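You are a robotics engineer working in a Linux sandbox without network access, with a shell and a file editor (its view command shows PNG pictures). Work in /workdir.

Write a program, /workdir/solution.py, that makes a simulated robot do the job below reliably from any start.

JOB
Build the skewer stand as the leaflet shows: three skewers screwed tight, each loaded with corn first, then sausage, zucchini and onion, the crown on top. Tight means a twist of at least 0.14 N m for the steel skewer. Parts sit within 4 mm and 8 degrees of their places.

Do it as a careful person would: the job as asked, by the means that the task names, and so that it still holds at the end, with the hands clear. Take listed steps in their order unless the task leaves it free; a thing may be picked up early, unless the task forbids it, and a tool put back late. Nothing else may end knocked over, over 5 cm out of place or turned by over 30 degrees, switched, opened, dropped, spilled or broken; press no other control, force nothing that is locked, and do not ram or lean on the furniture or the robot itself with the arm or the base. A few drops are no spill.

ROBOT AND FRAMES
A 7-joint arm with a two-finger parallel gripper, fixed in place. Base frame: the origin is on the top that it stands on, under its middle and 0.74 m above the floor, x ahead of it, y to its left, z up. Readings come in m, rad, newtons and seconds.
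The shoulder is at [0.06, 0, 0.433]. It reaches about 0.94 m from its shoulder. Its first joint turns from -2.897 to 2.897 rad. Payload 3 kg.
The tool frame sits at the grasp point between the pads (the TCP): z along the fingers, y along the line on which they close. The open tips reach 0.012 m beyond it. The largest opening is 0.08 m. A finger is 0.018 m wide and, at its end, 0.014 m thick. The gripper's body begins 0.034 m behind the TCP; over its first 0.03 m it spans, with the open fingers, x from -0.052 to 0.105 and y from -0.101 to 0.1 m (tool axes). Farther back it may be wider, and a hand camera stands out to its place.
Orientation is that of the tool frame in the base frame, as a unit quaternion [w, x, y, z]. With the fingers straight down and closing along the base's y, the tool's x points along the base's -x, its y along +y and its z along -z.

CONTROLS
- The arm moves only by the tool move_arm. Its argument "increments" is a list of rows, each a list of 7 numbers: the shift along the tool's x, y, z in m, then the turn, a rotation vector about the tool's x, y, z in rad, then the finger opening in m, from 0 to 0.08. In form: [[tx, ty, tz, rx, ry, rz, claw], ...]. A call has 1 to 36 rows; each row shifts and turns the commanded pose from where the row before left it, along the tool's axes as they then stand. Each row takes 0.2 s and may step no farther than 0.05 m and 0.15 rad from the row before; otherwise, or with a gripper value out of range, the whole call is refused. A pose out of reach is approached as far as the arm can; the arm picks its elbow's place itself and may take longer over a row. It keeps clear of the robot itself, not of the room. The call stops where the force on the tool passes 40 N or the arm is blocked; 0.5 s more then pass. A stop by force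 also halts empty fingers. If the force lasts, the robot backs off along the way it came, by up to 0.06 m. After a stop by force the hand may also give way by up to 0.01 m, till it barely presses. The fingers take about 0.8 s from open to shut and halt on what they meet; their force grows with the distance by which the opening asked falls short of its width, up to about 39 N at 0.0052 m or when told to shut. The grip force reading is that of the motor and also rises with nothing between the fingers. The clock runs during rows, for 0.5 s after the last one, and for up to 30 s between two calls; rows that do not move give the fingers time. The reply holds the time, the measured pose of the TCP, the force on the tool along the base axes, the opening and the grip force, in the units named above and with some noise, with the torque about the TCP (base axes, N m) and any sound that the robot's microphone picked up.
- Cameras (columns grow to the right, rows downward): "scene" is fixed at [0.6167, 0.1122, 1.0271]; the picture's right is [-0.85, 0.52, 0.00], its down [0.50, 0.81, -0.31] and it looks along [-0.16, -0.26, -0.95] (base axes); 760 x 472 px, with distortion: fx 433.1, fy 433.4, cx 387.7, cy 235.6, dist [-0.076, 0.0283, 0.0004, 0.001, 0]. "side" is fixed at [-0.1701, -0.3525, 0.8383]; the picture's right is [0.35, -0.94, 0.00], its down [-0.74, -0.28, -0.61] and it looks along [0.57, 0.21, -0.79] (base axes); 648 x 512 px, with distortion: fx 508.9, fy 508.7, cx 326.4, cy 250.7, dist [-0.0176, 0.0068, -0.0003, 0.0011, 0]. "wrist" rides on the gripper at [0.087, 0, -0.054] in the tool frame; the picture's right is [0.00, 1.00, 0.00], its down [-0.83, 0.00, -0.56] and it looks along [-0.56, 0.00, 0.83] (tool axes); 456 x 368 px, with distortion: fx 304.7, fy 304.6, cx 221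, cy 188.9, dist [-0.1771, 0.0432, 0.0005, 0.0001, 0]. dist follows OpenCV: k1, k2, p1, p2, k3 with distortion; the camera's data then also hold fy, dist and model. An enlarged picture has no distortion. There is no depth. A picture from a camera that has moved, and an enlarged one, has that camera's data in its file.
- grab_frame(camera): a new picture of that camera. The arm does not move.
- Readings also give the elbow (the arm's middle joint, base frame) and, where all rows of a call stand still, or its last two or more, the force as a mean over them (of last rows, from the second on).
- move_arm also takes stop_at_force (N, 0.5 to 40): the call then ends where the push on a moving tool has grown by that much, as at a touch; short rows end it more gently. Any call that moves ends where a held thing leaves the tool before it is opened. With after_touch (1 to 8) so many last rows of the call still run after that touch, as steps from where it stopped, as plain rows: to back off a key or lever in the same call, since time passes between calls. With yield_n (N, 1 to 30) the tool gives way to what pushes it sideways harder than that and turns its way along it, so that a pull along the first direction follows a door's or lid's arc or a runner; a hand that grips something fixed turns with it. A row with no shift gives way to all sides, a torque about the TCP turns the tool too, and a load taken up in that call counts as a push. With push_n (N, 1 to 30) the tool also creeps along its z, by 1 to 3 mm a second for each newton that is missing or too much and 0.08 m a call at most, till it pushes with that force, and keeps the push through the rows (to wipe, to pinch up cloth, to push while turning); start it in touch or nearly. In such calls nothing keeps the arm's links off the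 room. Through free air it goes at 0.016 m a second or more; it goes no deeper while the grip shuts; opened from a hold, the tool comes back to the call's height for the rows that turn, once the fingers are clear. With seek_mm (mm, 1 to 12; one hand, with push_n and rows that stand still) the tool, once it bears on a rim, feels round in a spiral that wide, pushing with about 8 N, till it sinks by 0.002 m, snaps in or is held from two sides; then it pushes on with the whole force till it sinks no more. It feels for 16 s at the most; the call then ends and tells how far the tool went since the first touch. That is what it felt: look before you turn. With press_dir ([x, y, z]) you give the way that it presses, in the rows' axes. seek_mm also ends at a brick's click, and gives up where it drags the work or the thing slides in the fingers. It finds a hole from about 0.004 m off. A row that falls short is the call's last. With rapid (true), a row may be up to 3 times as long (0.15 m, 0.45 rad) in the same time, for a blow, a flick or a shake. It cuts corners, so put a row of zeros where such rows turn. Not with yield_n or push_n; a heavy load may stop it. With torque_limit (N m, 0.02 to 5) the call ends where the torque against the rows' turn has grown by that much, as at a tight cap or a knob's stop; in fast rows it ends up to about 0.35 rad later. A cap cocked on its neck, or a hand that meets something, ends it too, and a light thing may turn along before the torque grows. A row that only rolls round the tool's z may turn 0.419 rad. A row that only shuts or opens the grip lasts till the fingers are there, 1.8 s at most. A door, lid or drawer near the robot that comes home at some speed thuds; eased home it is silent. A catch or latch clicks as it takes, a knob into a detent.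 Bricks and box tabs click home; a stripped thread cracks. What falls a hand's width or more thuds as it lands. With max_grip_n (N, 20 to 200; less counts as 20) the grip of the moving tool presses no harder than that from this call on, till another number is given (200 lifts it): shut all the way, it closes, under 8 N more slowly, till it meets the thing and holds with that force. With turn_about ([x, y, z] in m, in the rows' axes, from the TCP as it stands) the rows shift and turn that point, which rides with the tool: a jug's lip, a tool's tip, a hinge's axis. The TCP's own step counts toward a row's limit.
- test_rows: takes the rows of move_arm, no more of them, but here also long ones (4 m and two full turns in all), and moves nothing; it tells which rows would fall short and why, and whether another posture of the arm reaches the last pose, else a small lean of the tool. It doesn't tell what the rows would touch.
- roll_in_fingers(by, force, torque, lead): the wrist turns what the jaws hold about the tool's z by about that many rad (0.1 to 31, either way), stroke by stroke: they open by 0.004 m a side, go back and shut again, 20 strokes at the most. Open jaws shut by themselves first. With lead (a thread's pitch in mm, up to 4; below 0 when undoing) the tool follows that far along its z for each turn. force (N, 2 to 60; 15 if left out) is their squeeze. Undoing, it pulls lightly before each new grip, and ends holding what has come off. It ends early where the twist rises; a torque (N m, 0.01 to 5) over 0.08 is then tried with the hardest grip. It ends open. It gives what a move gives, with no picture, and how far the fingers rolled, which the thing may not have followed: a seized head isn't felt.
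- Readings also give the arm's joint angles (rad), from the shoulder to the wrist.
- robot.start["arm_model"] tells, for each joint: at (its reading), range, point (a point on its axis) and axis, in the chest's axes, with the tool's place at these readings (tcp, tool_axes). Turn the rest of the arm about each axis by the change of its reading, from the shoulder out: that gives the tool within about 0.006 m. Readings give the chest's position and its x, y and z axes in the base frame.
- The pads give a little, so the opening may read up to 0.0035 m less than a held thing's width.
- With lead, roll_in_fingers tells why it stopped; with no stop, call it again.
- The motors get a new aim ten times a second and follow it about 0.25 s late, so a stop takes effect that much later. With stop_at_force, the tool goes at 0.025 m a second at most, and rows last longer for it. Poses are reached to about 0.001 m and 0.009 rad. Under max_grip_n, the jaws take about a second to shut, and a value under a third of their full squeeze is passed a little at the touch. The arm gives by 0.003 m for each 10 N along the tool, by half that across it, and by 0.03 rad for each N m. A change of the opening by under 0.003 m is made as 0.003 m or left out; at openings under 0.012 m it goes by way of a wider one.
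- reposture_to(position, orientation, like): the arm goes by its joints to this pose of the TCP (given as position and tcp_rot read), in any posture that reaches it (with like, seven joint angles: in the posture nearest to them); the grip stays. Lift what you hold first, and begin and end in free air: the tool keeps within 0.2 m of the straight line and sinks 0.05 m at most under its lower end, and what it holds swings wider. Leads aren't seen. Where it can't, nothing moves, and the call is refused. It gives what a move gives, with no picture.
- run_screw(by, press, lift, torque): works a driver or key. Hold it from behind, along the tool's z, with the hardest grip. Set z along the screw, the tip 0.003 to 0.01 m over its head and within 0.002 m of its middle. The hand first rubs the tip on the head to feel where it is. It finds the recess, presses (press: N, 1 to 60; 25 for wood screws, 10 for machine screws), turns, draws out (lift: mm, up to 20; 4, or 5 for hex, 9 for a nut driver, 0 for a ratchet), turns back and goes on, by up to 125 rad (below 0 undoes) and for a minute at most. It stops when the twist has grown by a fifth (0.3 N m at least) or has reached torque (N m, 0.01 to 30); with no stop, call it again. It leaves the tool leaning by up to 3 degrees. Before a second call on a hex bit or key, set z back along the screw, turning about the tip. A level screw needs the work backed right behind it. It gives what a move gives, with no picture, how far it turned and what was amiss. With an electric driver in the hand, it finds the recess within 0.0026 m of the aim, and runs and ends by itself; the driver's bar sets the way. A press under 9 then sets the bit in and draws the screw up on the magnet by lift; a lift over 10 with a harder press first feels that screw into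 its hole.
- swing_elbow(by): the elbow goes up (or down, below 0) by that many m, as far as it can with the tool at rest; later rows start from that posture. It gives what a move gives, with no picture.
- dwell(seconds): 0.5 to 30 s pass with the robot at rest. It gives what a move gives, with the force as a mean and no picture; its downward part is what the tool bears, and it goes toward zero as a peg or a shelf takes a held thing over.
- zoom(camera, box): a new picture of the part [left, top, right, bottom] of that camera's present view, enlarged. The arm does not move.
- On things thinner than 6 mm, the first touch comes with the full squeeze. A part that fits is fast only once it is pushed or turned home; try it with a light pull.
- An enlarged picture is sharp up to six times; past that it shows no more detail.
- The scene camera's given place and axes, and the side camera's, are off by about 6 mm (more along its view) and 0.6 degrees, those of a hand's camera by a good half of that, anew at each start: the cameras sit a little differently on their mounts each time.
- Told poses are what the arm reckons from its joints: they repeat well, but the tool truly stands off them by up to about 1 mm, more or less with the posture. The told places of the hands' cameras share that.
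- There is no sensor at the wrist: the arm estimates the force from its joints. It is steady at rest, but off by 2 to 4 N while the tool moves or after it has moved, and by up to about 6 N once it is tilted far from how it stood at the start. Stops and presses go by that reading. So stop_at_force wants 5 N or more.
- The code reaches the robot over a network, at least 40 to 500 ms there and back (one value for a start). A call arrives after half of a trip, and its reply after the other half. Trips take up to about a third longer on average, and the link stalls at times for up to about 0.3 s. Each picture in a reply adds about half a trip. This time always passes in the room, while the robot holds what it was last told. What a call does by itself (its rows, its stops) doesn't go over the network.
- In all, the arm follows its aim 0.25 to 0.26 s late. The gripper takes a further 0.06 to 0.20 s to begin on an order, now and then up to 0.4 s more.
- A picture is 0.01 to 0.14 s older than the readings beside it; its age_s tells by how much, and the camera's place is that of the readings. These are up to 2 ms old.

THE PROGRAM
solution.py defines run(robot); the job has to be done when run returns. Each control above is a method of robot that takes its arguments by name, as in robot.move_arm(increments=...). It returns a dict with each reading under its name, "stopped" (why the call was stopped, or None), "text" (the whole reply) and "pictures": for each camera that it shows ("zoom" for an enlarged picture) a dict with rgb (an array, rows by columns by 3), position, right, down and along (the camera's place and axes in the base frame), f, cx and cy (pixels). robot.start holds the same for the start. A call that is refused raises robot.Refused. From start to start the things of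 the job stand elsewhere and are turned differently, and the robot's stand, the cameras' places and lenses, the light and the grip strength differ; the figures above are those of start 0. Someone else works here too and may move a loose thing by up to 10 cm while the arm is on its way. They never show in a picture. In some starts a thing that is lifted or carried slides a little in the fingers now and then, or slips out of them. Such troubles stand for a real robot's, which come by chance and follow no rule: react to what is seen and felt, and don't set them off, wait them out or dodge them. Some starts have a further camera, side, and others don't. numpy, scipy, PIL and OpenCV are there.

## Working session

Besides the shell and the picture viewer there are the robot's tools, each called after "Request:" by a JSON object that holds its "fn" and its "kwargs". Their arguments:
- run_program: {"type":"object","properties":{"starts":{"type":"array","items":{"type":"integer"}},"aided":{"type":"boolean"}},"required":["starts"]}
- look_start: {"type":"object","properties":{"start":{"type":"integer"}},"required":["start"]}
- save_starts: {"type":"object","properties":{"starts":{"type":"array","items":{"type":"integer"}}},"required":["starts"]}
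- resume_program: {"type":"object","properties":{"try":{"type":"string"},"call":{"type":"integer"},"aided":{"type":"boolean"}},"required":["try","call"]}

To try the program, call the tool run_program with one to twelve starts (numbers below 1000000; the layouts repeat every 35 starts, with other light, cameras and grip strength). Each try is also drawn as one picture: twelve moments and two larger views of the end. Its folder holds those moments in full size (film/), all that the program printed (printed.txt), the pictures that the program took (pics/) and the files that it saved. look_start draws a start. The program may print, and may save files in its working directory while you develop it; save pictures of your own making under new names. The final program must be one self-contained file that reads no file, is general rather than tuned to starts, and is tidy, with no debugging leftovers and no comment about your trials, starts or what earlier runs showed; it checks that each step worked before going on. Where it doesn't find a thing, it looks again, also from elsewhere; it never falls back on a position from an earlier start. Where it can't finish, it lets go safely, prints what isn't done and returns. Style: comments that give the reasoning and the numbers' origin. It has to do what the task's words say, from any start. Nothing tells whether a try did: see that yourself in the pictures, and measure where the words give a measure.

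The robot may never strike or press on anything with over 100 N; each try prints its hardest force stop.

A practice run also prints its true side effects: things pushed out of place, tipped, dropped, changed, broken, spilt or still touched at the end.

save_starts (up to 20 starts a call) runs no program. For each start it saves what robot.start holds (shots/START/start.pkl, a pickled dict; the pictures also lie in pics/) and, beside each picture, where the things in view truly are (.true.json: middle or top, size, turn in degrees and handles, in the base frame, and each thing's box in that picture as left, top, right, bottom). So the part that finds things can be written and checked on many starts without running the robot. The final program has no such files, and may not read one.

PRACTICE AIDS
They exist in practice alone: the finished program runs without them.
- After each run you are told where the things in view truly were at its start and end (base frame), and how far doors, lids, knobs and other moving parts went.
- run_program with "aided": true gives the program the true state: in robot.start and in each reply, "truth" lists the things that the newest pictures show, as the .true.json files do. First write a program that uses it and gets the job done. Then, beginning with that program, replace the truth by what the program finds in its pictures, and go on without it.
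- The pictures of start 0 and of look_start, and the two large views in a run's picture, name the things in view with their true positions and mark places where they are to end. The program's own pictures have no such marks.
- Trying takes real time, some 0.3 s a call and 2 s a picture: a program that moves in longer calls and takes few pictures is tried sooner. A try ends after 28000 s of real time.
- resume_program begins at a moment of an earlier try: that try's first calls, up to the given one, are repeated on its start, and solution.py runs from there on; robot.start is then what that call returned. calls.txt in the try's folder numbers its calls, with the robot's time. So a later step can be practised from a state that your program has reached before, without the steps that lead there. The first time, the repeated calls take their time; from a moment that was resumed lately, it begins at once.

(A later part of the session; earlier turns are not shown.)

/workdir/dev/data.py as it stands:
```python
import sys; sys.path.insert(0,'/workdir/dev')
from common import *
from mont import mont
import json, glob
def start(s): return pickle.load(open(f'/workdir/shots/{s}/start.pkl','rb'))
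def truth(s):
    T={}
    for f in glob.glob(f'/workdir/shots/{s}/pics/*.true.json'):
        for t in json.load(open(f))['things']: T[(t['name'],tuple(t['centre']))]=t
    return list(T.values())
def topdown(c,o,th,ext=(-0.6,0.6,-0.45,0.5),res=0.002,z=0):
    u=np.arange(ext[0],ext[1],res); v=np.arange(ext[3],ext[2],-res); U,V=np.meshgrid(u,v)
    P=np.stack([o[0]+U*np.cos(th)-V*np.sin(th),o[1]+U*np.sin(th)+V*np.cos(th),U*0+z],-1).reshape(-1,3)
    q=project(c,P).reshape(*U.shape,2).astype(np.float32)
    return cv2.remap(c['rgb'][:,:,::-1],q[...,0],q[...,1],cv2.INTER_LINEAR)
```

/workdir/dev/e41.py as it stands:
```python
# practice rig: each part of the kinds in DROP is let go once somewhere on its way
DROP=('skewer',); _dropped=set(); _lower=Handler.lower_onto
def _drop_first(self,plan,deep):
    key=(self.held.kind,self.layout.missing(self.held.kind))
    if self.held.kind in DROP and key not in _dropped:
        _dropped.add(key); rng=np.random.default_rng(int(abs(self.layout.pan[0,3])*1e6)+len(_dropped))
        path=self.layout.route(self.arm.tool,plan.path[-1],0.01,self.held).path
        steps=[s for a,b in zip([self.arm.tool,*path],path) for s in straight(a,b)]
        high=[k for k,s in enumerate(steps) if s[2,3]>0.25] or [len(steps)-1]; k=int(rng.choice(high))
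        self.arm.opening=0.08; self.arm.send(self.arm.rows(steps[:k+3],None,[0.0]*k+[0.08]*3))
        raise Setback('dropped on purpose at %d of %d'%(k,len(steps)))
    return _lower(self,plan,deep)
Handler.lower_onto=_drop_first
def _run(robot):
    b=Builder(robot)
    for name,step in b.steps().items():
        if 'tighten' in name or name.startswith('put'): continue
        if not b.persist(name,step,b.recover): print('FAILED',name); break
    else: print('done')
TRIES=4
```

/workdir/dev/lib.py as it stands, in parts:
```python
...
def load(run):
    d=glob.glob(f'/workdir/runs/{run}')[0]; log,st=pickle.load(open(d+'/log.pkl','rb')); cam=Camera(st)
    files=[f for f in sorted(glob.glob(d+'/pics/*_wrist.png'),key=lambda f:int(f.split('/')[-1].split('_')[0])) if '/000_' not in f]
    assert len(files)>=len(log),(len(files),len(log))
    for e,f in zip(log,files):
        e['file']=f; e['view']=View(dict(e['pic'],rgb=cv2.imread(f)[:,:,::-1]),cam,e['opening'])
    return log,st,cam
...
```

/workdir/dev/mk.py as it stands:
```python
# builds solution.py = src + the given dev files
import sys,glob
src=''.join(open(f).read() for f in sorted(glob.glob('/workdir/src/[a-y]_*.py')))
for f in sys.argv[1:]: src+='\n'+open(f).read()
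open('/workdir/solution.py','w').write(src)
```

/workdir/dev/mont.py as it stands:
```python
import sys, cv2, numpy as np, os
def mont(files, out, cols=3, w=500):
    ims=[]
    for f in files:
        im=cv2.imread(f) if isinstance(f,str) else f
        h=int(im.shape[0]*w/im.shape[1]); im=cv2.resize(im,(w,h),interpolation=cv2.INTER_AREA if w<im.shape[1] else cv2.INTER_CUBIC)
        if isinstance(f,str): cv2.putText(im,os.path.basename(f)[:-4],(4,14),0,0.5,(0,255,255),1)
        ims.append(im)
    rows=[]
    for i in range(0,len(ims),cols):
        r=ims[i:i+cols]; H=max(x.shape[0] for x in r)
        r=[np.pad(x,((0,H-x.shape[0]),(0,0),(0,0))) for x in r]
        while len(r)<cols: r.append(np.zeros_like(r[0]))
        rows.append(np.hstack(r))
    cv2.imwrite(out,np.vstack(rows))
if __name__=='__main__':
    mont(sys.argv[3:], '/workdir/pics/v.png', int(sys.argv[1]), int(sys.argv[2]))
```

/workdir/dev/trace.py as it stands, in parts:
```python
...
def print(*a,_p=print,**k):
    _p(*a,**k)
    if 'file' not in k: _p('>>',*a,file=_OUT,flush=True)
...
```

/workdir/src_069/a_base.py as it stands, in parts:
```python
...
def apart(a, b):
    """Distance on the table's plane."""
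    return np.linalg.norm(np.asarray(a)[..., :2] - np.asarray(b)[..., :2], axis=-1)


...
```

```bash
cd /workdir; sed -e "s/DROP=('skewer',)/DROP={('skewer',3),('skewer',2),('corn',3),('sausage',2),('zucchini',1),('onion',2),('corn',1),('onion',3),('crown',1)}/" -e "s/if self.held.kind in DROP and key/if key in DROP and key/" -e "s/if 'tighten' in name or name.startswith('put'): continue/if 'tighten' in name: continue/" -e "s/if s\[2,3\]>0.25\]/if s[2,3]>(0.25 if self.held.kind=='skewer' else 0.12)]/" dev/e41.py > dev/e42.py; cat dev/e42.py; python3 dev/mk.py dev/trace.py dev/e42.py
```

```text
# practice rig: each part of the kinds in DROP is let go once somewhere on its way
DROP={('skewer',3),('skewer',2),('corn',3),('sausage',2),('zucchini',1),('onion',2),('corn',1),('onion',3),('crown',1)}; _dropped=set(); _lower=Handler.lower_onto
def _drop_first(self,plan,deep):
    key=(self.held.kind,self.layout.missing(self.held.kind))
    if key in DROP and key not in _dropped:
        _dropped.add(key); rng=np.random.default_rng(int(abs(self.layout.pan[0,3])*1e6)+len(_dropped))
        path=self.layout.route(self.arm.tool,plan.path[-1],0.01,self.held).path
        steps=[s for a,b in zip([self.arm.tool,*path],path) for s in straight(a,b)]
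        high=[k for k,s in enumerate(steps) if s[2,3]>(0.25 if self.held.kind=='skewer' else 0.12)] or [len(steps)-1]; k=int(rng.choice(high))
        self.arm.opening=0.08; self.arm.send(self.arm.rows(steps[:k+3],None,[0.0]*k+[0.08]*3))
        raise Setback('dropped on purpose at %d of %d'%(k,len(steps)))
    return _lower(self,plan,deep)
Handler.lower_onto=_drop_first
def _run(robot):
    b=Builder(robot)
    for name,step in b.steps().items():
        if 'tighten' in name: continue
        if not b.persist(name,step,b.recover): print('FAILED',name); break
    else: print('done')
TRIES=4
```

Request:
{"fn": "run_program", "kwargs": {"starts": [128,129,130,131,132,133,134,135], "aided": true}}

```text
start 128: the program ran to its end; ended at 2027 s after 980 calls; force stops 0; side effects: none; picture: runs/071_start128/film.png
truly, at the start (base frame, m): skewer pan middle [0.27, -0.331, 0.013], turned 176.0 degrees; corn wheel middle [0.577, -0.319, 0.023], turned 67.0 degrees; sausage slice middle [0.508, -0.091, 0.013], turned -159.0 degrees; zucchini slice middle [0.355, -0.122, 0.011], turned -177.0 degrees; onion slice middle [0.435, -0.383, 0.021], turned -88.0 degrees; corn wheel middle [0.23, -0.135, 0.014], turned 140.0 degrees; sausage slice middle [0.448, -0.232, 0.022], turned 28.0 degrees; zucchini slice middle [0.594, -0.403, 0.02], turned 133.0 degrees; onion slice middle [0.503, -0.396, 0.021], turned -89.0 degrees; corn wheel middle [0.666, -0.231, 0.014], turned 152.0 degrees; sausage slice middle [0.677, -0.496, 0.013], turned -161.0 degrees; zucchini slice middle [0.427, -0.09, 0.011], turned 19.0 degrees; onion slice middle [0.569, -0.536, 0.012], turned 75.0 degrees; skewer crown middle [0.098, -0.21, 0.017], turned -155.0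 degrees; steel skewer middle [0.118, -0.377, 0.078], turned -142.0 degrees; steel skewer middle [0.064, -0.368, 0.078], turned 163.0 degrees
truly, at the end (base frame, m): skewer pan middle [0.271, -0.312, 0.013], turned -176.0 degrees; corn wheel middle [0.275, -0.365, 0.046], turned -124.0 degrees; sausage slice middle [0.275, -0.366, 0.073], turned -61.0 degrees; zucchini slice middle [0.233, -0.305, 0.097], turned 118.0 degrees; onion slice middle [0.233, -0.305, 0.12], turned -28.0 degrees; corn wheel middle [0.233, -0.306, 0.046], turned 49.0 degrees; sausage slice middle [0.233, -0.305, 0.073], turned 53.0 degrees; zucchini slice middle [0.307, -0.3, 0.097], turned 41.0 degrees; onion slice middle [0.306, -0.3, 0.12], turned -115.0 degrees; corn wheel middle [0.307, -0.3, 0.046], turned 114.0 degrees; sausage slice middle [0.307, -0.3, 0.073], turned -30.0 degrees; zucchini slice middle [0.275, -0.365, 0.097], turned 133.0 degrees; onion slice middle [0.275, -0.365, 0.12], turned -88.0 degrees; skewer crown middle [0.272, -0.333, 0.149], turned -175.0 degrees; steel skewer middle [0.306, -0.299, 0.092], turned -1.0 degrees; steel skewer middle [0.234, -0.305, 0.092], turned -72.0 degrees
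draw [0.0001 0.03   0.    ] 0.03
Try 1 to screw on skewer 1 failed: dropped on purpose at 11 of 17
Try 1 to screw on skewer 2 failed: dropped on purpose at 16 of 23
Try 1 to put corn on skewer 1 failed: dropped on purpose at 4 of 10
Try 1 to put corn on skewer 3 failed: dropped on purpose at 7 of 18
Try 1 to put sausage on skewer 2 failed: dropped on purpose at 7 of 18
Try 1 to put zucchini on skewer 3 failed: dropped on purpose at 17 of 23
Try 2 to put zucchini on skewer 3 failed: stopped in row 7: the held thing left the tool; the commanded pose is now the measured one
Try 1 to put onion on skewer 1 failed: stopped in row 6: the held thing left the tool; the commanded pose is now the measured one
Try 2 to put onion on skewer 1 failed: dropped on purpose at 5 of 10
Try 3 to put onion on skewer 1 failed: stopped in row 7: the force on the tool changed by as much as was asked; the commanded pose now lies on the row's line, as far along as the tool got
Try 1 to put onion on skewer 2 failed: dropped on purpose at 29 of 34
Try 2 to put onion on skewer 2 failed: stopped in row 7: the force on the tool changed by as much as was asked; the commanded pose now lies on the row's line, as far along as the tool got
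Try 3 to put onion on skewer 2 failed: the onion has slid in the fingers
Try 1 to put the crown on failed: dropped on purpose at 0 of 9
done

start 129: the program ran to its end; ended at 2195 s after 849 calls; force stops 0; side effects: none; picture: runs/071_start129/film.png
truly, at the start (base frame, m): skewer pan middle [0.28, -0.213, 0.013], turned -180.0 degrees; corn wheel middle [0.625, -0.124, 0.02], turned 151.0 degrees; sausage slice middle [0.624, -0.233, 0.018], turned -166.0 degrees; zucchini slice middle [0.396, 0.021, 0.011], turned 100.0 degrees; onion slice middle [0.568, -0.482, 0.012], turned 111.0 degrees; corn wheel middle [0.545, -0.157, 0.023], turned -119.0 degrees; sausage slice middle [0.455, -0.212, 0.022], turned -31.0 degrees; zucchini slice middle [0.547, 0.078, 0.011], turned 139.0 degrees; onion slice middle [0.243, -0.353, 0.012], turned 17.0 degrees; corn wheel middle [0.309, -0.047, 0.014], turned 153.0 degrees; sausage slice middle [0.488, 0.007, 0.013], turned -50.0 degrees; zucchini slice middle [0.669, -0.338, 0.011], turned 22.0 degrees; onion slice middle [0.371, -0.355, 0.012], turned -178.0 degrees; skewer crown middle [0.103, -0.162, 0.017], turned -180.0 degrees; steel skewer middle [0.17, -0.347, 0.078], turned 143.0 degrees; steel skewer middle [0.161, -0.249, 0.078], turned 173.0 degrees
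truly, at the end (base frame, m): skewer pan middle [0.281, -0.214, 0.013], turned 179.0 degrees; corn wheel middle [0.317, -0.204, 0.046], turned 153.0 degrees; sausage slice middle [0.317, -0.204, 0.073], turned -63.0 degrees; zucchini slice middle [0.244, -0.204, 0.097], turned 126.0 degrees; onion slice middle [0.568, -0.482, 0.012], turned 111.0 degrees; corn wheel middle [0.28, -0.267, 0.046], turned -97.0 degrees; sausage slice middle [0.245, -0.204, 0.073], turned -16.0 degrees; zucchini slice middle [0.317, -0.205, 0.097], turned 39.0 degrees; onion slice middle [0.245, -0.203, 0.12], turned 49.0 degrees; corn wheel middle [0.244, -0.204, 0.046], turned 81.0 degrees; sausage slice middle [0.28, -0.267, 0.073], turned -73.0 degrees; zucchini slice middle [0.28, -0.267, 0.097], turned 127.0 degrees; onion slice middle [0.371, -0.355, 0.012], turned -178.0 degrees; skewer crown middle [0.103, -0.162, 0.017], turned -180.0 degrees; steel skewer middle [0.244, -0.204, 0.092], turned -153.0 degrees; steel skewer middle [0.28, -0.267, 0.092], turned -106.0 degrees
Try 1 to screw on skewer 1 failed: dropped on purpose at 0 of 17
Try 1 to screw on skewer 2 failed: dropped on purpose at 6 of 22
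Try 2 to screw on skewer 2 failed: stopped in row 7: the held thing left the tool; the commanded pose is now the measured one
Try 1 to screw on skewer 3 failed: stopped in row 15: the held thing left the tool; the commanded pose is now the measured one
Try 1 to put corn on skewer 1 failed: dropped on purpose at 1 of 12
Try 1 to put corn on skewer 3 failed: dropped on purpose at 6 of 18
Try 2 to put corn on skewer 3 failed: stopped in row 5: the held thing left the tool; the commanded pose is now the measured one
Try 1 to put sausage on skewer 2 failed: dropped on purpose at 3 of 10
Try 1 to put zucchini on skewer 1 failed: stopped in row 6: the held thing left the tool; the commanded pose is now the measured one
Try 1 to put zucchini on skewer 3 failed: dropped on purpose at 7 of 12
Try 1 to put onion on skewer 1 failed: dropped on purpose at 6 of 7
pull onion None
Try 2 to put onion on skewer 1 failed: there is no way to reach the onion
pull onion None
Try 3 to put onion on skewer 1 failed: there is no way to reach the onion
pull onion None
Try 4 to put onion on skewer 1 failed: there is no way to reach the onion
FAILED put onion on skewer 1

start 130: the program ran to its end; ended at 272 s after 120 calls; force stops 0; side effects: none; picture: runs/071_start130/film.png
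truly, at the start (base frame, m): skewer pan middle [0.277, 0.306, 0.013], turned -95.0 degrees; corn wheel middle [0.111, 0.573, 0.014], turned 106.0 degrees; sausage slice middle [0.418, 0.715, 0.013], turned 159.0 degrees; zucchini slice middle [0.586, 0.602, 0.011], turned 143.0 degrees; onion slice middle [0.505, 0.707, 0.012], turned -83.0 degrees; corn wheel middle [0.225, 0.555, 0.023], turned -50.0 degrees; sausage slice middle [0.271, 0.741, 0.013], turned 156.0 degrees; zucchini slice middle [0.099, 0.364, 0.011], turned 145.0 degrees; onion slice middle [0.447, 0.602, 0.021], turned -4.0 degrees; corn wheel middle [0.225, 0.482, 0.023], turned -10.0 degrees; sausage slice middle [0.211, 0.651, 0.022], turned -163.0 degrees; zucchini slice middle [0.298, 0.48, 0.02], turned 7.0 degrees; onion slice middle [0.408, 0.48, 0.021], turned 54.0 degrees; skewer crown middle [0.319, 0.126, 0.017], turned -54.0 degrees; steel skewer middle [0.457, 0.277, 0.078], turned -93.0 degrees; steel skewer middle [0.423, 0.103, 0.078], turned -88.0 degrees
truly, at the end (base frame, m): skewer pan middle [0.277, 0.306, 0.013], turned -95.0 degrees; corn wheel middle [0.111, 0.573, 0.014], turned 106.0 degrees; sausage slice middle [0.418, 0.715, 0.013], turned 159.0 degrees; zucchini slice middle [0.586, 0.602, 0.011], turned 143.0 degrees; onion slice middle [0.505, 0.707, 0.012], turned -83.0 degrees; corn wheel middle [0.225, 0.555, 0.023], turned -50.0 degrees; sausage slice middle [0.271, 0.741, 0.013], turned 156.0 degrees; zucchini slice middle [0.099, 0.364, 0.011], turned 145.0 degrees; onion slice middle [0.447, 0.602, 0.021], turned -4.0 degrees; corn wheel middle [0.225, 0.482, 0.023], turned -10.0 degrees; sausage slice middle [0.211, 0.651, 0.022], turned -163.0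 degrees; zucchini slice middle [0.298, 0.48, 0.02], turned 7.0 degrees; onion slice middle [0.408, 0.48, 0.021], turned 54.0 degrees; skewer crown middle [0.319, 0.126, 0.017], turned -54.0 degrees; steel skewer middle [0.47, 0.379, 0.009], turned 167.0 degrees; steel skewer middle [0.423, 0.103, 0.078], turned -88.0 degrees
Try 1 to screw on skewer 1 failed: dropped on purpose at 2 of 37
Try 2 to screw on skewer 1 failed: stopped in row 1: the held thing left the tool; the commanded pose is now the measured one
Try 3 to screw on skewer 1 failed: stopped in row 1: the held thing left the tool; the commanded pose is now the measured one
Try 4 to screw on skewer 1 failed: there is no way to grip the fallen skewer
FAILED screw on skewer 1

start 131: the program ran to its end; ended at 2425 s after 1159 calls; force stops 0; side effects: none; picture: runs/071_start131/film.png
truly, at the start (base frame, m): skewer pan middle [0.38, -0.263, 0.013], turned 180.0 degrees; corn wheel middle [0.769, -0.432, 0.014], turned -160.0 degrees; sausage slice middle [0.764, -0.262, 0.013], turned -98.0 degrees; zucchini slice middle [0.569, -0.121, 0.016], turned -44.0 degrees; onion slice middle [0.442, -0.399, 0.012], turned -91.0 degrees; corn wheel middle [0.595, -0.256, 0.023], turned 51.0 degrees; sausage slice middle [0.479, -0.094, 0.013], turned 79.0 degrees; zucchini slice middle [0.658, -0.552, 0.011], turned -70.0 degrees; onion slice middle [0.627, -0.329, 0.021], turned 163.0 degrees; corn wheel middle [0.535, -0.374, 0.023], turned -70.0 degrees; sausage slice middle [0.78, -0.089, 0.013], turned 149.0 degrees; zucchini slice middle [0.6, 0.006, 0.011], turned 89.0 degrees; onion slice middle [0.408, -0.068, 0.012], turned 106.0 degrees; skewer crown middle [0.21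, -0.218, 0.017], turned 150.0 degrees; steel skewer middle [0.256, -0.309, 0.078], turned -178.0 degrees; steel skewer middle [0.252, -0.367, 0.078], turned 169.0 degrees
truly, at the end (base frame, m): skewer pan middle [0.379, -0.263, 0.013], turned 180.0 degrees; corn wheel middle [0.417, -0.254, 0.046], turned -52.0 degrees; sausage slice middle [0.379, -0.317, 0.073], turned 42.0 degrees; zucchini slice middle [0.343, -0.254, 0.097], turned -175.0 degrees; onion slice middle [0.343, -0.253, 0.12], turned -30.0 degrees; corn wheel middle [0.379, -0.316, 0.046], turned 170.0 degrees; sausage slice middle [0.343, -0.254, 0.073], turned 74.0 degrees; zucchini slice middle [0.416, -0.254, 0.097], turned 12.0 degrees; onion slice middle [0.379, -0.317, 0.12], turned -7.0 degrees; corn wheel middle [0.343, -0.254, 0.046], turned -88.0 degrees; sausage slice middle [0.416, -0.254, 0.073], turned -120.0 degrees; zucchini slice middle [0.379, -0.317, 0.097], turned -150.0 degrees; onion slice middle [0.416, -0.254, 0.12], turned 173.0 degrees; skewer crown middle [0.349, -0.292, 0.143], turned -174.0 degrees; steel skewer middle [0.416, -0.254, 0.092], turned -153.0 degrees; steel skewer middle [0.343, -0.253, 0.092], turned 37.0 degrees
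Try 1 to screw on skewer 1 failed: dropped on purpose at 4 of 40
Try 2 to screw on skewer 1 failed: there is no way to grip the fallen skewer
Try 1 to screw on skewer 2 failed: dropped on purpose at 5 of 13
Try 2 to screw on skewer 2 failed: the skewer does not look as it should
Try 1 to screw on skewer 3 failed: the skewer is not between the fingers
Try 2 to screw on skewer 3 failed: the skewer does not look as it should
Try 3 to screw on skewer 3 failed: stopped in row 1: the held thing left the tool; the commanded pose is now the measured one
Try 1 to put corn on skewer 1 failed: dropped on purpose at 2 of 13
Try 1 to put corn on skewer 3 failed: dropped on purpose at 12 of 17
Try 1 to put sausage on skewer 2 failed: dropped on purpose at 5 of 14
pull zucchini [-0.0038  0.0899  0.    ]
Try 1 to put zucchini on skewer 3 failed: dropped on purpose at 14 of 20
Try 1 to put onion on skewer 1 failed: dropped on purpose at 1 of 10
Try 1 to put onion on skewer 2 failed: dropped on purpose at 13 of 18
Try 1 to put the crown on failed: dropped on purpose at 5 of 7
Try 2 to put the crown on failed: there is no way to reach the crown
Try 3 to put the crown on failed: no crown is to be seen
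Try 4 to put the crown on failed: no crown is to be seen
FAILED put the crown on

start 132: the program ran to its end; ended at 1636 s after 734 calls; force stops 0; side effects: none; picture: runs/071_start132/film.png
truly, at the start (base frame, m): skewer pan middle [0.48, -0.031, 0.013], turned -131.0 degrees; corn wheel middle [0.798, -0.009, 0.014], turned 79.0 degrees; sausage slice middle [0.669, 0.048, 0.022], turned 132.0 degrees; zucchini slice middle [0.39, 0.248, 0.011], turned 34.0 degrees; onion slice middle [0.57, 0.089, 0.021], turned 49.0 degrees; corn wheel middle [0.417, 0.336, 0.014], turned 56.0 degrees; sausage slice middle [0.745, 0.29, 0.013], turned -102.0 degrees; zucchini slice middle [0.634, 0.266, 0.02], turned -19.0 degrees; onion slice middle [0.829, 0.126, 0.017], turned 97.0 degrees; corn wheel middle [0.288, 0.021, 0.014], turned -37.0 degrees; sausage slice middle [0.655, 0.388, 0.013], turned -137.0 degrees; zucchini slice middle [0.542, 0.391, 0.011], turned 12.0 degrees; onion slice middle [0.811, 0.227, 0.012], turned 34.0 degrees; skewer crown middle [0.29, -0.174, 0.017], turned -165.0 degrees; steel skewer middle [0.424, -0.183, 0.078], turned -114.0 degrees; steel skewer middle [0.397, -0.235, 0.078], turned -105.0 degrees
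truly, at the end (base frame, m): skewer pan middle [0.48, -0.032, 0.013], turned -131.0 degrees; corn wheel middle [0.448, -0.053, 0.074], turned 82.0 degrees; sausage slice middle [0.669, 0.048, 0.022], turned 132.0 degrees; zucchini slice middle [0.39, 0.248, 0.011], turned 34.0 degrees; onion slice middle [0.57, 0.089, 0.021], turned 49.0 degrees; corn wheel middle [0.52, -0.066, 0.046], turned 74.0 degrees; sausage slice middle [0.745, 0.29, 0.013], turned -102.0 degrees; zucchini slice middle [0.634, 0.266, 0.02], turned -19.0 degrees; onion slice middle [0.829, 0.126, 0.017], turned 97.0 degrees; corn wheel middle [0.448, -0.053, 0.046], turned 28.0 degrees; sausage slice middle [0.655, 0.388, 0.013], turned -137.0 degrees; zucchini slice middle [0.542, 0.391, 0.011], turned 12.0 degrees; onion slice middle [0.811, 0.227, 0.012], turned 34.0 degrees; skewer crown middle [0.29, -0.174, 0.017], turned -165.0 degrees; steel skewer middle [0.497, 0.002, 0.092], turned 24.0 degrees; steel skewer middle [0.449, -0.053, 0.092], turned 75.0 degrees
Try 1 to screw on skewer 1 failed: dropped on purpose at 20 of 38
Try 1 to screw on skewer 2 failed: dropped on purpose at 2 of 17
Try 1 to put corn on skewer 1 failed: dropped on purpose at 9 of 11
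Try 2 to put corn on skewer 1 failed: there is no way to grip the fallen corn
Try 3 to put corn on skewer 1 failed: there is no way to grip the fallen corn
The corn went on, but could not be seen in its place.
Try 1 to put corn on skewer 3 failed: no corn is to be seen
Try 2 to put corn on skewer 3 failed: no corn is to be seen
Try 3 to put corn on skewer 3 failed: no corn is to be seen
Try 4 to put corn on skewer 3 failed: no corn is to be seen
FAILED put corn on skewer 3

start 133: the program ran to its end; ended at 1669 s after 768 calls; force stops 0; side effects: none; picture: runs/071_start133/film.png
truly, at the start (base frame, m): skewer pan middle [0.229, -0.313, 0.013], turned -177.0 degrees; corn wheel middle [0.316, -0.144, 0.014], turned -94.0 degrees; sausage slice middle [0.384, -0.263, 0.022], turned -128.0 degrees; zucchini slice middle [0.628, -0.301, 0.011], turned -11.0 degrees; onion slice middle [0.506, -0.548, 0.012], turned -43.0 degrees; corn wheel middle [0.461, -0.345, 0.023], turned 78.0 degrees; sausage slice middle [0.388, -0.34, 0.022], turned 15.0 degrees; zucchini slice middle [0.547, -0.316, 0.02], turned 128.0 degrees; onion slice middle [0.617, -0.482, 0.012], turned -168.0 degrees; corn wheel middle [0.437, -0.14, 0.014], turned -12.0 degrees; sausage slice middle [0.545, -0.226, 0.022], turned 70.0 degrees; zucchini slice middle [0.25, -0.456, 0.011], turned -85.0 degrees; onion slice middle [0.512, -0.416, 0.021], turned -153.0 degrees; skewer crown middle [0.032, -0.231, 0.017], turned -158.0 degrees; steel skewer middle [0.094, -0.446, 0.078], turned -162.0 degrees; steel skewer middle [0.05, -0.394, 0.078], turned 154.0 degrees
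truly, at the end (base frame, m): skewer pan middle [0.23, -0.312, 0.013], turned -177.0 degrees; corn wheel middle [0.233, -0.365, 0.046], turned 21.0 degrees; sausage slice middle [0.233, -0.365, 0.073], turned -158.0 degrees; zucchini slice middle [0.265, -0.3, 0.097], turned -38.0 degrees; onion slice middle [0.232, -0.365, 0.12], turned -156.0 degrees; corn wheel middle [0.193, -0.304, 0.046], turned 73.0 degrees; sausage slice middle [0.193, -0.304, 0.073], turned 44.0 degrees; zucchini slice middle [0.231, -0.365, 0.097], turned -155.0 degrees; onion slice middle [0.266, -0.301, 0.12], turned 59.0 degrees; corn wheel middle [0.265, -0.3, 0.046], turned -96.0 degrees; sausage slice middle [0.265, -0.3, 0.073], turned 48.0 degrees; zucchini slice middle [0.193, -0.304, 0.097], turned 0.0 degrees; onion slice middle [0.193, -0.304, 0.12], turned -110.0 degrees; skewer crown middle [0.239, -0.318, 0.149], turned -57.0 degrees; steel skewer middle [0.265, -0.301, 0.092], turned -10.0 degrees; steel skewer middle [0.193, -0.304, 0.092], turned 48.0 degrees
Try 1 to screw on skewer 1 failed: dropped on purpose at 16 of 32
Try 1 to screw on skewer 2 failed: dropped on purpose at 1 of 18
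Try 2 to screw on skewer 2 failed: the fallen skewer is not between the fingers
Try 1 to put corn on skewer 1 failed: dropped on purpose at 1 of 11
Try 1 to put corn on skewer 3 failed: dropped on purpose at 1 of 8
Try 1 to put sausage on skewer 2 failed: dropped on purpose at 2 of 7
Try 1 to put zucchini on skewer 3 failed: dropped on purpose at 8 of 14
Try 1 to put onion on skewer 1 failed: dropped on purpose at 1 of 11
Try 1 to put onion on skewer 2 failed: dropped on purpose at 9 of 32
Try 1 to put the crown on failed: dropped on purpose at 3 of 16
done

start 134: the program ran to its end; ended at 1437 s after 571 calls; force stops 0; side effects: none; picture: runs/071_start134/film.png
truly, at the start (base frame, m): skewer pan middle [0.277, -0.305, 0.013], turned -176.0 degrees; corn wheel middle [0.347, -0.029, 0.014], turned 61.0 degrees; sausage slice middle [0.42, -0.054, 0.013], turned 115.0 degrees; zucchini slice middle [0.672, -0.337, 0.011], turned 147.0 degrees; onion slice middle [0.527, -0.5, 0.017], turned 0.0 degrees; corn wheel middle [0.448, -0.208, 0.023], turned 51.0 degrees; sausage slice middle [0.605, -0.387, 0.022], turned 77.0 degrees; zucchini slice middle [0.537, -0.33, 0.02], turned 150.0 degrees; onion slice middle [0.554, -0.621, 0.012], turned 48.0 degrees; corn wheel middle [0.591, -0.246, 0.023], turned -15.0 degrees; sausage slice middle [0.299, -0.119, 0.013], turned -157.0 degrees; zucchini slice middle [0.607, -0.45, 0.02], turned -150.0 degrees; onion slice middle [0.454, -0.45, 0.021], turned 107.0 degrees; skewer crown middle [0.079, -0.23, 0.017], turned -147.0 degrees; steel skewer middle [0.116, -0.387, 0.078], turned -179.0 degrees; steel skewer middle [0.102, -0.45, 0.078], turned 153.0 degrees
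truly, at the end (base frame, m): skewer pan middle [0.277, -0.304, 0.013], turned -176.0 degrees; corn wheel middle [0.24, -0.297, 0.046], turned 27.0 degrees; sausage slice middle [0.42, -0.054, 0.013], turned 115.0 degrees; zucchini slice middle [0.672, -0.337, 0.011], turned 147.0 degrees; onion slice middle [0.527, -0.5, 0.017], turned 0.0 degrees; corn wheel middle [0.347, -0.303, 0.033], turned 41.0 degrees; sausage slice middle [0.605, -0.387, 0.022], turned 77.0 degrees; zucchini slice middle [0.537, -0.33, 0.02], turned 150.0 degrees; onion slice middle [0.554, -0.621, 0.012], turned 48.0 degrees; corn wheel middle [0.281, -0.358, 0.046], turned 79.0 degrees; sausage slice middle [0.299, -0.119, 0.013], turned -157.0 degrees; zucchini slice middle [0.607, -0.45, 0.02], turned -150.0 degrees; onion slice middle [0.454, -0.45, 0.021], turned 107.0 degrees; skewer crown middle [0.079, -0.23, 0.017], turned -147.0 degrees; steel skewer middle [0.28, -0.358, 0.092], turned 126.0 degrees; steel skewer middle [0.24, -0.297, 0.092], turned -127.0 degrees
Try 1 to screw on skewer 1 failed: dropped on purpose at 5 of 11
Try 1 to screw on skewer 2 failed: dropped on purpose at 3 of 17
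Try 1 to put corn on skewer 1 failed: dropped on purpose at 3 of 8
Try 1 to put corn on skewer 3 failed: no corn is to be seen
Try 2 to put corn on skewer 3 failed: no corn is to be seen
Try 3 to put corn on skewer 3 failed: no corn is to be seen
Try 4 to put corn on skewer 3 failed: no corn is to be seen
FAILED put corn on skewer 3

start 135: the program ran to its end; ended at 1902 s after 827 calls; force stops 0; side effects: none; picture: runs/071_start135/film.png
truly, at the start (base frame, m): skewer pan middle [0.312, -0.366, 0.013], turned -179.0 degrees; corn wheel middle [0.637, -0.245, 0.023], turned -9.0 degrees; sausage slice middle [0.534, -0.043, 0.013], turned -58.0 degrees; zucchini slice middle [0.732, -0.207, 0.011], turned 114.0 degrees; corn wheel middle [0.719, -0.328, 0.014], turned 35.0 degrees; sausage slice middle [0.605, -0.389, 0.022], turned 9.0 degrees; zucchini slice middle [0.552, -0.256, 0.02], turned 21.0 degrees; onion slice middle [0.598, -0.531, 0.012], turned 77.0 degrees; corn wheel middle [0.539, -0.118, 0.014], turned 64.0 degrees; sausage slice middle [0.465, -0.332, 0.022], turned 133.0 degrees; zucchini slice middle [0.681, -0.531, 0.011], turned 108.0 degrees; onion slice middle [0.484, -0.392, 0.021], turned 175.0 degrees; skewer crown middle [0.273, -0.105, 0.017], turned -101.0 degrees; steel skewer middle [0.142, -0.334, 0.078], turned 158.0 degrees; steel skewer middle [0.117, -0.414, 0.078], turned 140.0 degrees; steel skewer middle [0.016, -0.304, 0.078], turned -154.0 degrees
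truly, at the end (base frame, m): skewer pan middle [0.312, -0.367, 0.013], turned -180.0 degrees; corn wheel middle [0.312, -0.42, 0.046], turned 111.0 degrees; sausage slice middle [0.312, -0.42, 0.073], turned -177.0 degrees; zucchini slice middle [0.348, -0.356, 0.097], turned -147.0 degrees; corn wheel middle [0.349, -0.357, 0.046], turned -60.0 degrees; sausage slice middle [0.276, -0.358, 0.073], turned 91.0 degrees; zucchini slice middle [0.276, -0.358, 0.097], turned 87.0 degrees; onion slice middle [0.598, -0.531, 0.012], turned 77.0 degrees; corn wheel middle [0.276, -0.357, 0.046], turned -78.0 degrees; sausage slice middle [0.349, -0.357, 0.073], turned -60.0 degrees; zucchini slice middle [0.312, -0.42, 0.097], turned -148.0 degrees; onion slice middle [0.484, -0.392, 0.021], turned 176.0 degrees; skewer crown middle [0.273, -0.105, 0.017], turned -101.0 degrees; steel skewer middle [0.349, -0.357, 0.092], turned 164.0 degrees; steel skewer middle [0.276, -0.357, 0.092], turned 15.0 degrees; steel skewer middle [0.313, -0.42, 0.092], turned -64.0 degrees
Try 1 to screw on skewer 1 failed: dropped on purpose at 13 of 22
Try 1 to screw on skewer 2 failed: dropped on purpose at 4 of 16
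Try 1 to put corn on skewer 1 failed: dropped on purpose at 16 of 24
Try 1 to put corn on skewer 3 failed: dropped on purpose at 12 of 15
Try 1 to put sausage on skewer 1 failed: the sausage lies where the hand meets something
Try 1 to put sausage on skewer 2 failed: dropped on purpose at 10 of 18
pull sausage None
Try 1 to put zucchini on skewer 3 failed: dropped on purpose at 13 of 14
Try 2 to put zucchini on skewer 3 failed: the zucchini is not where it was
Try 3 to put zucchini on skewer 3 failed: the zucchini is not where it was
Try 4 to put zucchini on skewer 3 failed: the zucchini is not where it was
FAILED put zucchini on skewer 3
```

```bash
cd /workdir; F='held o\|plan gap\|elbow\|reposture\|follow_pan\|locate 2\|sink off\|pan moved\|in_place True'; for s in 130 131; do echo == $s; cut -c1-170 runs/071_start$s/trace.txt | grep -v "$F" | sed -e 's/; the commanded.*//' | head -52; done
```

```text
== 130
62/109 surveyed; seat [-2.5  1.5 -6.6] pan [0.2877 0.304 ] true-est [0.9 0.8 0. ] tilt 0 {'skewer': [1.0, 1.0, 1.0], 'corn': [1.0, 1.0, 1.0], 'sausage': [1.0, 1.0, 1.0], 
62/109 SCREW_ON 0
73/129   !  heard: thud z 0.3306 F [1.2, -1.4, -1.7]
>> Try 1 to screw on skewer 1 failed: dropped on purpose at 2 of 37
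83/154   examine skewer [0.413 0.328 0.014] (array([0.409, 0.319, 0.018]), 'tilt 97', 'true-est [0.1 2.2 0. ] tilt 95')
87/177   pick up gap 26 lean 0.50 later 1.35
88/179   ! stopped in row 6: touch z 0.0236 F [0.5, 1.0, 2.7]
91/182   ! stopped in row 1: the held thing left the tool z 0.0358 F [1.8, -1.0, 0.5]
>> Try 2 to screw on skewer 1 failed: stopped in row 1: the held thing left the tool
101/211   examine skewer [0.435 0.317 0.014] (array([0.432, 0.311, 0.018]), 'tilt 97', 'true-est [0.7 0.6 0.8] tilt 95')
104/228   pick up gap 12 lean 0.41 later 0.41
105/230   ! stopped in row 5: touch z 0.0229 F [-0.4, -1.7, 1.3]
108/233   ! stopped in row 1: the held thing left the tool z 0.0346 F [1.0, -0.6, 1.0]
>> Try 3 to screw on skewer 1 failed: stopped in row 1: the held thing left the tool
120/271   examine skewer [0.445 0.312 0.014] (array([0.442, 0.303, 0.009]), 'tilt 93', 'true-est [1.5 2.3 4.6] tilt 95')
>> Try 4 to screw on skewer 1 failed: there is no way to grip the fallen skewer
>> FAILED screw on skewer 1
120/271 END real 223 cpu 29
== 131
59/82 surveyed; seat [-2.1  1.7  0.3] pan [ 0.3797 -0.275 ] true-est [0.3 0.3 0. ] tilt 0 {'skewer': [1.0, 1.0, 1.0], 'corn': [1.0, 1.0, 1.0], 'sausage': [1.0, 1.0, 1.0],
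59/82 SCREW_ON 0
70/100   !  heard: thud z 0.3312 F [0.9, 0.0, 0.3]
>> Try 1 to screw on skewer 1 failed: dropped on purpose at 4 of 40
79/121   examine skewer [ 0.237 -0.333  0.014] (array([ 0.243, -0.323,  0.014]), 'tilt 95', 'true-est [ 0.7 -0.7  2.2] tilt 95')
>> Try 2 to screw on skewer 1 failed: there is no way to grip the fallen skewer
88/135 SCREW_ON 0
106/162   ! stopped in row 6: touch z 0.1613 F [0.4, -0.4, 1.6]
110/168   ! stopped in row 15: touch z 0.1534 F [-1.5, -0.6, 0.5]
116/207   skewer [(0.092, 37.0, 0)]
116/207 SCREW_ON 1
127/222   !  heard: thud z 0.3315 F [0.9, -1.3, -0.1]
>> Try 1 to screw on skewer 2 failed: dropped on purpose at 5 of 13
144/262   examine skewer [ 0.242 -0.418  0.014] (array([ 0.259, -0.413,  0.013]), 'tilt 93', 'true-est [18.  50.4 -0. ] tilt 95')
148/285   pick up gap 14 lean 0.72 later 0.90
149/287   ! stopped in row 7: touch z 0.0163 F [1.0, -2.6, 0.4]
153/292 SET_DOWN
172/340   examine skewer [ 0.102 -0.363  0.014] (array([ 0.11 , -0.354,  0.017]), 'tilt 96', 'true-est [152.6  14.2   0.6] tilt 95')
175/359   pick up gap 30 lean 0.48 later 1.20
176/360   ! stopped in row 6: touch z 0.0166 F [0.3, -1.6, 0.5]
180/365 SET_DOWN
185/384   ! stopped in row 28: touch z 0.0466 F [-5.8, 1.5, 2.3]
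195/410   examine skewer [ 0.475 -0.006  0.009] None
201/427   examine skewer [ 0.417 -0.261  0.014] None
209/438 SCREW_ON 1
>> Try 2 to screw on skewer 2 failed: the skewer does not look as it should
224/456 SCREW_ON 1
241/479   ! stopped in row 12: touch z 0.1528 F [0.6, -1.4, 0.5]
247/519   skewer []
247/519 SCREW_ON 2
250/528   locate 1 skewer False [ 0.239 -0.336  0.   ] tilt 0 true-est [-35.2 -54.  -69. ] tilt 95
>> Try 1 to screw on skewer 3 failed: the skewer is not between the fingers
266/546 SCREW_ON 2
307/660   examine skewer [ 0.171 -0.62   0.014] None
>> Try 2 to screw on skewer 3 failed: the skewer does not look as it should
325/693 SCREW_ON 2
349/756   examine skewer [ 0.225 -0.357  0.014] (array([ 0.241, -0.329,  0.02 ]), 'tilt 98', 'true-est [ 3.6  4.8 -1. ] tilt 95')
352/776   pick up gap 17 lean 0.58 later 1.20
353/777   ! stopped in row 4: touch z 0.0226 F [1.4, -1.2, 1.5]
356/780   ! stopped in row 1: the held thing left the tool z 0.0344 F [1.5, -0.1, -0.6]
>> Try 3 to screw on skewer 3 failed: stopped in row 1: the held thing left the tool
366/807   examine skewer [ 0.279 -0.366  0.014] (array([ 0.286, -0.358,  0.016]), 'tilt 97', 'true-est [-1.7 -2.2  1.7] tilt 95')
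369/822   pick up gap 14 lean 0.42 later 1.35
370/824   ! stopped in row 6: touch z 0.0218 F [1.5, -1.3, 1.0]
374/828 SET_DOWN
379/847   ! stopped in row 26: touch z 0.0467 F [-6.3, 1.1, 2.3]
389/872   examine skewer [ 0.047 -0.395  0.009] None
395/886   examine skewer [ 0.178 -0.548  0.014] None
403/898 SCREW_ON 2
418/921   ! stopped in row 10: touch z 0.1607 F [-0.3, -0.2, 0.9]
425/928   ! stopped in row 13: touch z 0.1528 F [0.3, -0.2, -2.6]
431/968   skewer [(0.092, -153.0, 0)]
```

```bash
cd /workdir; F='held o\|plan gap\|elbow\|reposture\|follow_pan\|locate 2\|sink off\|pan moved\|in_place True'; p(){ echo == $1; cut -c1-170 runs/071_start$1/trace.txt | grep -v "$F" | sed -e 's/; the commanded.*//' | grep -A$3 -m1 "$2"; }; p 128 'onion on skewer 1 failed: dropped' 22; p 129 'onion on skewer 1 failed: dropped' 8; p 131 'crown on failed: dropped' 5;  p 132 'corn on skewer 1 failed: dropped' 22; p 133 'skewer 2 failed: dropped' 10; p 134 'corn on skewer 1 failed: dropped' 16; p 135 'zucchini on skewer 3 failed: dropped' 20
```

```text
== 128
>> Try 2 to put onion on skewer 1 failed: dropped on purpose at 5 of 10
693/1416   examine onion [-0.137 -0.311  0.023] None
715/1475   examine onion [ 0.326 -0.356  0.023] (array([ 0.322, -0.355,  0.013]), 'tilt 16', 'true-est [ 2.2 -1.5  2. ] tilt 19')
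719/1498   ! stopped in row 7: touch z 0.0292 F [-1.9, 1.0, 1.8]
>> Try 3 to put onion on skewer 1 failed: stopped in row 7: the force on the tool changed by as much as was asked
729/1510 LOAD onion 0
750/1540 LOAD onion 1
762/1564   !  heard: thud z 0.2103 F [-0.5, -0.8, 0.9]
>> Try 1 to put onion on skewer 2 failed: dropped on purpose at 29 of 34
772/1586   examine onion [ 0.383 -0.426  0.018] (array([ 0.376, -0.437,  0.012]), 'tilt 30', 'true-est [-0.  -2.8  0.9] tilt 35')
776/1607   pick up gap 14 lean 0.09 later 0.45
779/1611 SET_DOWN
783/1625   ! stopped in row 16: touch z 0.0275 F [-4.0, 0.2, 2.0]
795/1655   examine onion [ 0.541 -0.268  0.021] None
805/1688   examine onion [ 0.329 -0.337  0.023] (array([ 0.321, -0.355,  0.013]), 'tilt 13', 'true-est [ 3.3 -0.8  2.3] tilt 19')
810/1715   ! stopped in row 7: touch z 0.0305 F [1.0, -0.3, 1.9]
>> Try 2 to put onion on skewer 2 failed: stopped in row 7: the force on the tool changed by as much as was asked
820/1729 LOAD onion 1
>> Try 3 to put onion on skewer 2 failed: the onion has slid in the fingers
841/1756 SET_DOWN
844/1769   ! stopped in row 4: touch z 0.0424 F [0.5, 0.6, 0.9]
846/1772 LOAD onion 1
856/1791   examine onion [ 0.509 -0.236  0.021] None
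== 129
>> Try 1 to put onion on skewer 1 failed: dropped on purpose at 6 of 7
789/2018   examine onion [-0.139 -0.264  0.023] None
831/2149 LOAD onion 0
>> pull onion None
>> Try 2 to put onion on skewer 1 failed: there is no way to reach the onion
840/2172 LOAD onion 0
>> pull onion None
>> Try 3 to put onion on skewer 1 failed: there is no way to reach the onion
849/2195 LOAD onion 0
== 131
>> Try 1 to put the crown on failed: dropped on purpose at 5 of 7
1006/2067 LOAD crown 2
>> Try 2 to put the crown on failed: there is no way to reach the crown
1061/2186 LOAD crown 2
>> Try 3 to put the crown on failed: no crown is to be seen
1119/2319 LOAD crown 2
== 132
>> Try 1 to put corn on skewer 1 failed: dropped on purpose at 9 of 11
263/612   examine corn [ 0.448 -0.051  0.023] (array([ 0.447, -0.052,  0.037]), 'tilt 0', 'true-est [ 0.8  0.3 -4.5] tilt 0')
>> Try 2 to put corn on skewer 1 failed: there is no way to grip the fallen corn
272/626 LOAD corn 0
306/679   in_place False looks 5 true-est [-0.1 -0.5  0. ] tilt 0
326/716   examine corn [ 0.265 -0.377  0.023] (array([ 0.256, -0.373, -0.023]), 'tilt 9', 'true-est [192.3 321.7  54.8] tilt 0')
>> Try 3 to put corn on skewer 1 failed: there is no way to grip the fallen corn
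336/729 LOAD corn 0
354/742   in_place False looks 5 true-est [-0.4 -0.4  0. ] tilt 0
375/757   examine corn [ 0.416 -0.018  0.023] None
403/795   examine corn [ 0.266 -0.38   0.023] None
422/838   examine corn [ 0.397 -0.119  0.023] None
>> The corn went on, but could not be seen in its place.
422/838 LOAD corn 1
438/865   !  heard: thud z 0.1461 F [1.1, 0.0, 0.4]
441/868 LOAD corn 2
471/949   examine corn [ 0.265 -0.377  0.023] None
487/991   examine corn [ 0.401 -0.119  0.023] None
498/1030   examine corn [ 0.493 -0.095  0.023] None
>> Try 1 to put corn on skewer 3 failed: no corn is to be seen
516/1075 LOAD corn 2
534/1121   examine corn [ 0.265 -0.378  0.023] None
551/1168   examine corn [ 0.397 -0.119  0.023] None
== 133
>> Try 1 to screw on skewer 2 failed: dropped on purpose at 1 of 18
164/361   examine skewer [-0.098 -0.358  0.014] (array([-0.084, -0.36 ,  0.017]), 'tilt 96', 'true-est [351.8  37.2  82.7] tilt 0')
167/380   pick up gap 29 lean 0.45 later 0.45
168/382   ! stopped in row 6: touch z 0.024 F [-0.1, -1.1, -2.3]
>> Try 2 to screw on skewer 2 failed: the fallen skewer is not between the fingers
186/429   examine skewer [-0.091 -0.328  0.014] (array([-0.078, -0.335,  0.015]), 'tilt 95', 'true-est [347.1  18.9  84.4] tilt 0')
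190/452   pick up gap 29 lean 0.31 later 0.31
191/454   ! stopped in row 6: touch z 0.0148 F [-0.5, 0.7, -0.1]
195/460 SET_DOWN
199/479   ! stopped in row 24: touch z 0.0157 F [-1.3, -1.8, -1.9]
211/507   examine skewer [-0.092 -0.293  0.014] (array([-0.092, -0.283,  0.012]), 'tilt 94', 'true-est [285.5  56.4  86.2] tilt 0')
== 134
>> Try 1 to put corn on skewer 1 failed: dropped on purpose at 3 of 8
246/599   examine corn [ 0.349 -0.305  0.023] None
263/648   examine corn [-0.125 -0.442  0.023] None
307/762 LOAD corn 0
322/788   !  heard: thud z 0.146 F [-0.7, 1.0, 1.0]
325/791 LOAD corn 1
341/818   !  heard: thud z 0.1457 F [-1.3, 1.4, 1.7]
344/821 LOAD corn 2
356/854   examine corn [ 0.35  -0.306  0.023] None
370/897   examine corn [-0.127 -0.441  0.023] None
>> Try 1 to put corn on skewer 3 failed: no corn is to be seen
400/968 LOAD corn 2
412/1002   examine corn [ 0.349 -0.307  0.023] None
432/1066   examine corn [-0.126 -0.44   0.023] None
>> Try 2 to put corn on skewer 3 failed: no corn is to be seen
460/1135 LOAD corn 2
472/1165   examine corn [ 0.349 -0.304  0.023] None
== 135
>> Try 1 to put zucchini on skewer 3 failed: dropped on purpose at 13 of 14
643/1437   examine zucchini [-0.086 -0.449  0.022] None
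651/1451 LOAD zucchini 2
663/1480   examine zucchini [-0.088 -0.447  0.022] None
>> Try 2 to put zucchini on skewer 3 failed: the zucchini is not where it was
717/1614 LOAD zucchini 2
731/1645   examine zucchini [-0.087 -0.446  0.022] None
>> Try 3 to put zucchini on skewer 3 failed: the zucchini is not where it was
781/1767 LOAD zucchini 2
810/1849   examine zucchini [-0.087 -0.445  0.022] None
>> Try 4 to put zucchini on skewer 3 failed: the zucchini is not where it was
>> FAILED put zucchini on skewer 3
827/1902 END real 1647 cpu 140
```

```bash
cd /workdir/dev; cat > t126.py <<'E'
from lib import *
import os
rows=[]
for d in sorted(glob.glob('/workdir/runs/0[4-7]*_start*')):
    if not os.path.exists(d+'/states.pkl'): continue
    try: S,V,C=pickle.load(open(d+'/states.pkl','rb'))
    except Exception: continue
    for i,c in enumerate(C):
        if c[9] and 'left the tool' in c[9]:
            ks=[k for k in S if k<=c[0]]
            if not ks: continue
            st=S[max(ks)]
            j=i-1
            while j>0 and (C[j][8] is None or abs(C[j][8]-C[i-1][8])<0.003 if C[i-1][8] is not None else False): j-=1
            g=C[j+1]
            rows.append((d.split('/')[-1],c[0],st['held'] and st['held'][0],'dt %.1f'%(c[1]-g[1]),'z %.3f'%c[3][2],'from grip %.3f'%apart(c[3],g[3]) if g[3] is not None else '','to pan %.3f'%apart(c[3],st['pan'][:3,3])))
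seen=set()
for r in rows:
    k=(r[0].split('_')[1],r[1])
    if k not in seen: print(*r)
    seen.add(k)
E
python3 t126.py; grep -l "has slipped" ../runs/*/printed.txt
```

```text
043_start15 94 skewer dt 108.3 z 0.152 from grip 0.001 to pan 0.041
043_start22 427 corn dt 0.0 z 0.122 from grip 0.000 to pan 0.195
046_start35 613 onion dt 0.0 z 0.211 from grip 0.000 to pan 0.175
046_start37 550 onion dt 0.0 z 0.132 from grip 0.000 to pan 0.374
058_start51 317 corn dt 0.0 z 0.168 from grip 0.000 to pan 0.344
058_start51 373 corn dt 0.0 z 0.211 from grip 0.000 to pan 0.242
058_start51 622 crown dt 0.0 z 0.152 from grip 0.000 to pan 0.240
058_start59 463 sausage dt 0.0 z 0.206 from grip 0.000 to pan 0.323
059_start66 461 onion dt 0.0 z 0.211 from grip 0.000 to pan 0.116
059_start70 450 zucchini dt 0.0 z 0.131 from grip 0.000 to pan 0.163
059_start70 490 zucchini dt 0.0 z 0.210 from grip 0.000 to pan 0.056
059_start94 608 crown dt 0.0 z 0.102 from grip 0.000 to pan 0.179
059_start97 135 skewer dt 0.0 z 0.195 from grip 0.000 to pan 0.217
064_start100 67 skewer dt 0.0 z 0.192 from grip 0.000 to pan 0.175
064_start100 230 skewer dt 0.0 z 0.331 from grip 0.000 to pan 0.147
064_start104 73 skewer dt 0.0 z 0.331 from grip 0.000 to pan 0.135
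064_start104 202 skewer dt 0.0 z 0.190 from grip 0.000 to pan 0.286
064_start104 248 skewer dt 0.0 z 0.332 from grip 0.000 to pan 0.153
064_start105 211 skewer dt 0.0 z 0.193 from grip 0.000 to pan 0.290
064_start108 492 onion dt 0.0 z 0.211 from grip 0.000 to pan 0.075
064_start109 554 onion dt 0.0 z 0.212 from grip 0.000 to pan 0.271
064_start111 132 skewer dt 0.0 z 0.331 from grip 0.000 to pan 0.172
069_start112 227 skewer dt 0.0 z 0.202 from grip 0.000 to pan 0.310
069_start115 521 skewer dt 122.3 z 0.197 from grip 0.456 to pan 0.298
069_start116 424 skewer dt 0.0 z 0.240 from grip 0.000 to pan 0.289
069_start117 103 skewer dt 0.0 z 0.332 from grip 0.000 to pan 0.045
069_start118 95 skewer dt 0.0 z 0.221 from grip 0.000 to pan 0.355
070_start123 109 None dt 2.5 z 0.190 from grip 0.027 to pan 0.330
070_start123 291 skewer dt 0.0 z 0.331 from grip 0.000 to pan 0.353
070_start124 120 skewer dt 0.0 z 0.195 from grip 0.000 to pan 0.211
070_start124 148 skewer dt 0.0 z 0.330 from grip 0.000 to pan 0.080
070_start126 149 skewer dt 0.0 z 0.194 from grip 0.000 to pan 0.156
070_start126 181 skewer dt 0.0 z 0.195 from grip 0.000 to pan 0.156
071_start128 563 zucchini dt 0.0 z 0.217 from grip 0.000 to pan 0.253
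071_start128 630 onion dt 0.0 z 0.189 from grip 0.000 to pan 0.195
071_start129 251 skewer dt 0.0 z 0.331 from grip 0.000 to pan 0.295
071_start129 330 skewer dt 0.0 z 0.332 from grip 0.000 to pan 0.151
071_start129 510 corn dt 0.0 z 0.145 from grip 0.000 to pan 0.254
071_start129 652 zucchini dt 0.0 z 0.205 from grip 0.000 to pan 0.356
071_start129 721 zucchini dt 0.0 z 0.211 from grip 0.000 to pan 0.312
071_start130 91 None dt 1.1 z 0.036 from grip 0.001 to pan 0.157
071_start130 108 None dt 1.0 z 0.035 from grip 0.001 to pan 0.173
071_start131 356 None dt 0.8 z 0.034 from grip 0.000 to pan 0.213
071_start133 155 skewer dt 0.0 z 0.220 from grip 0.000 to pan 0.295
```

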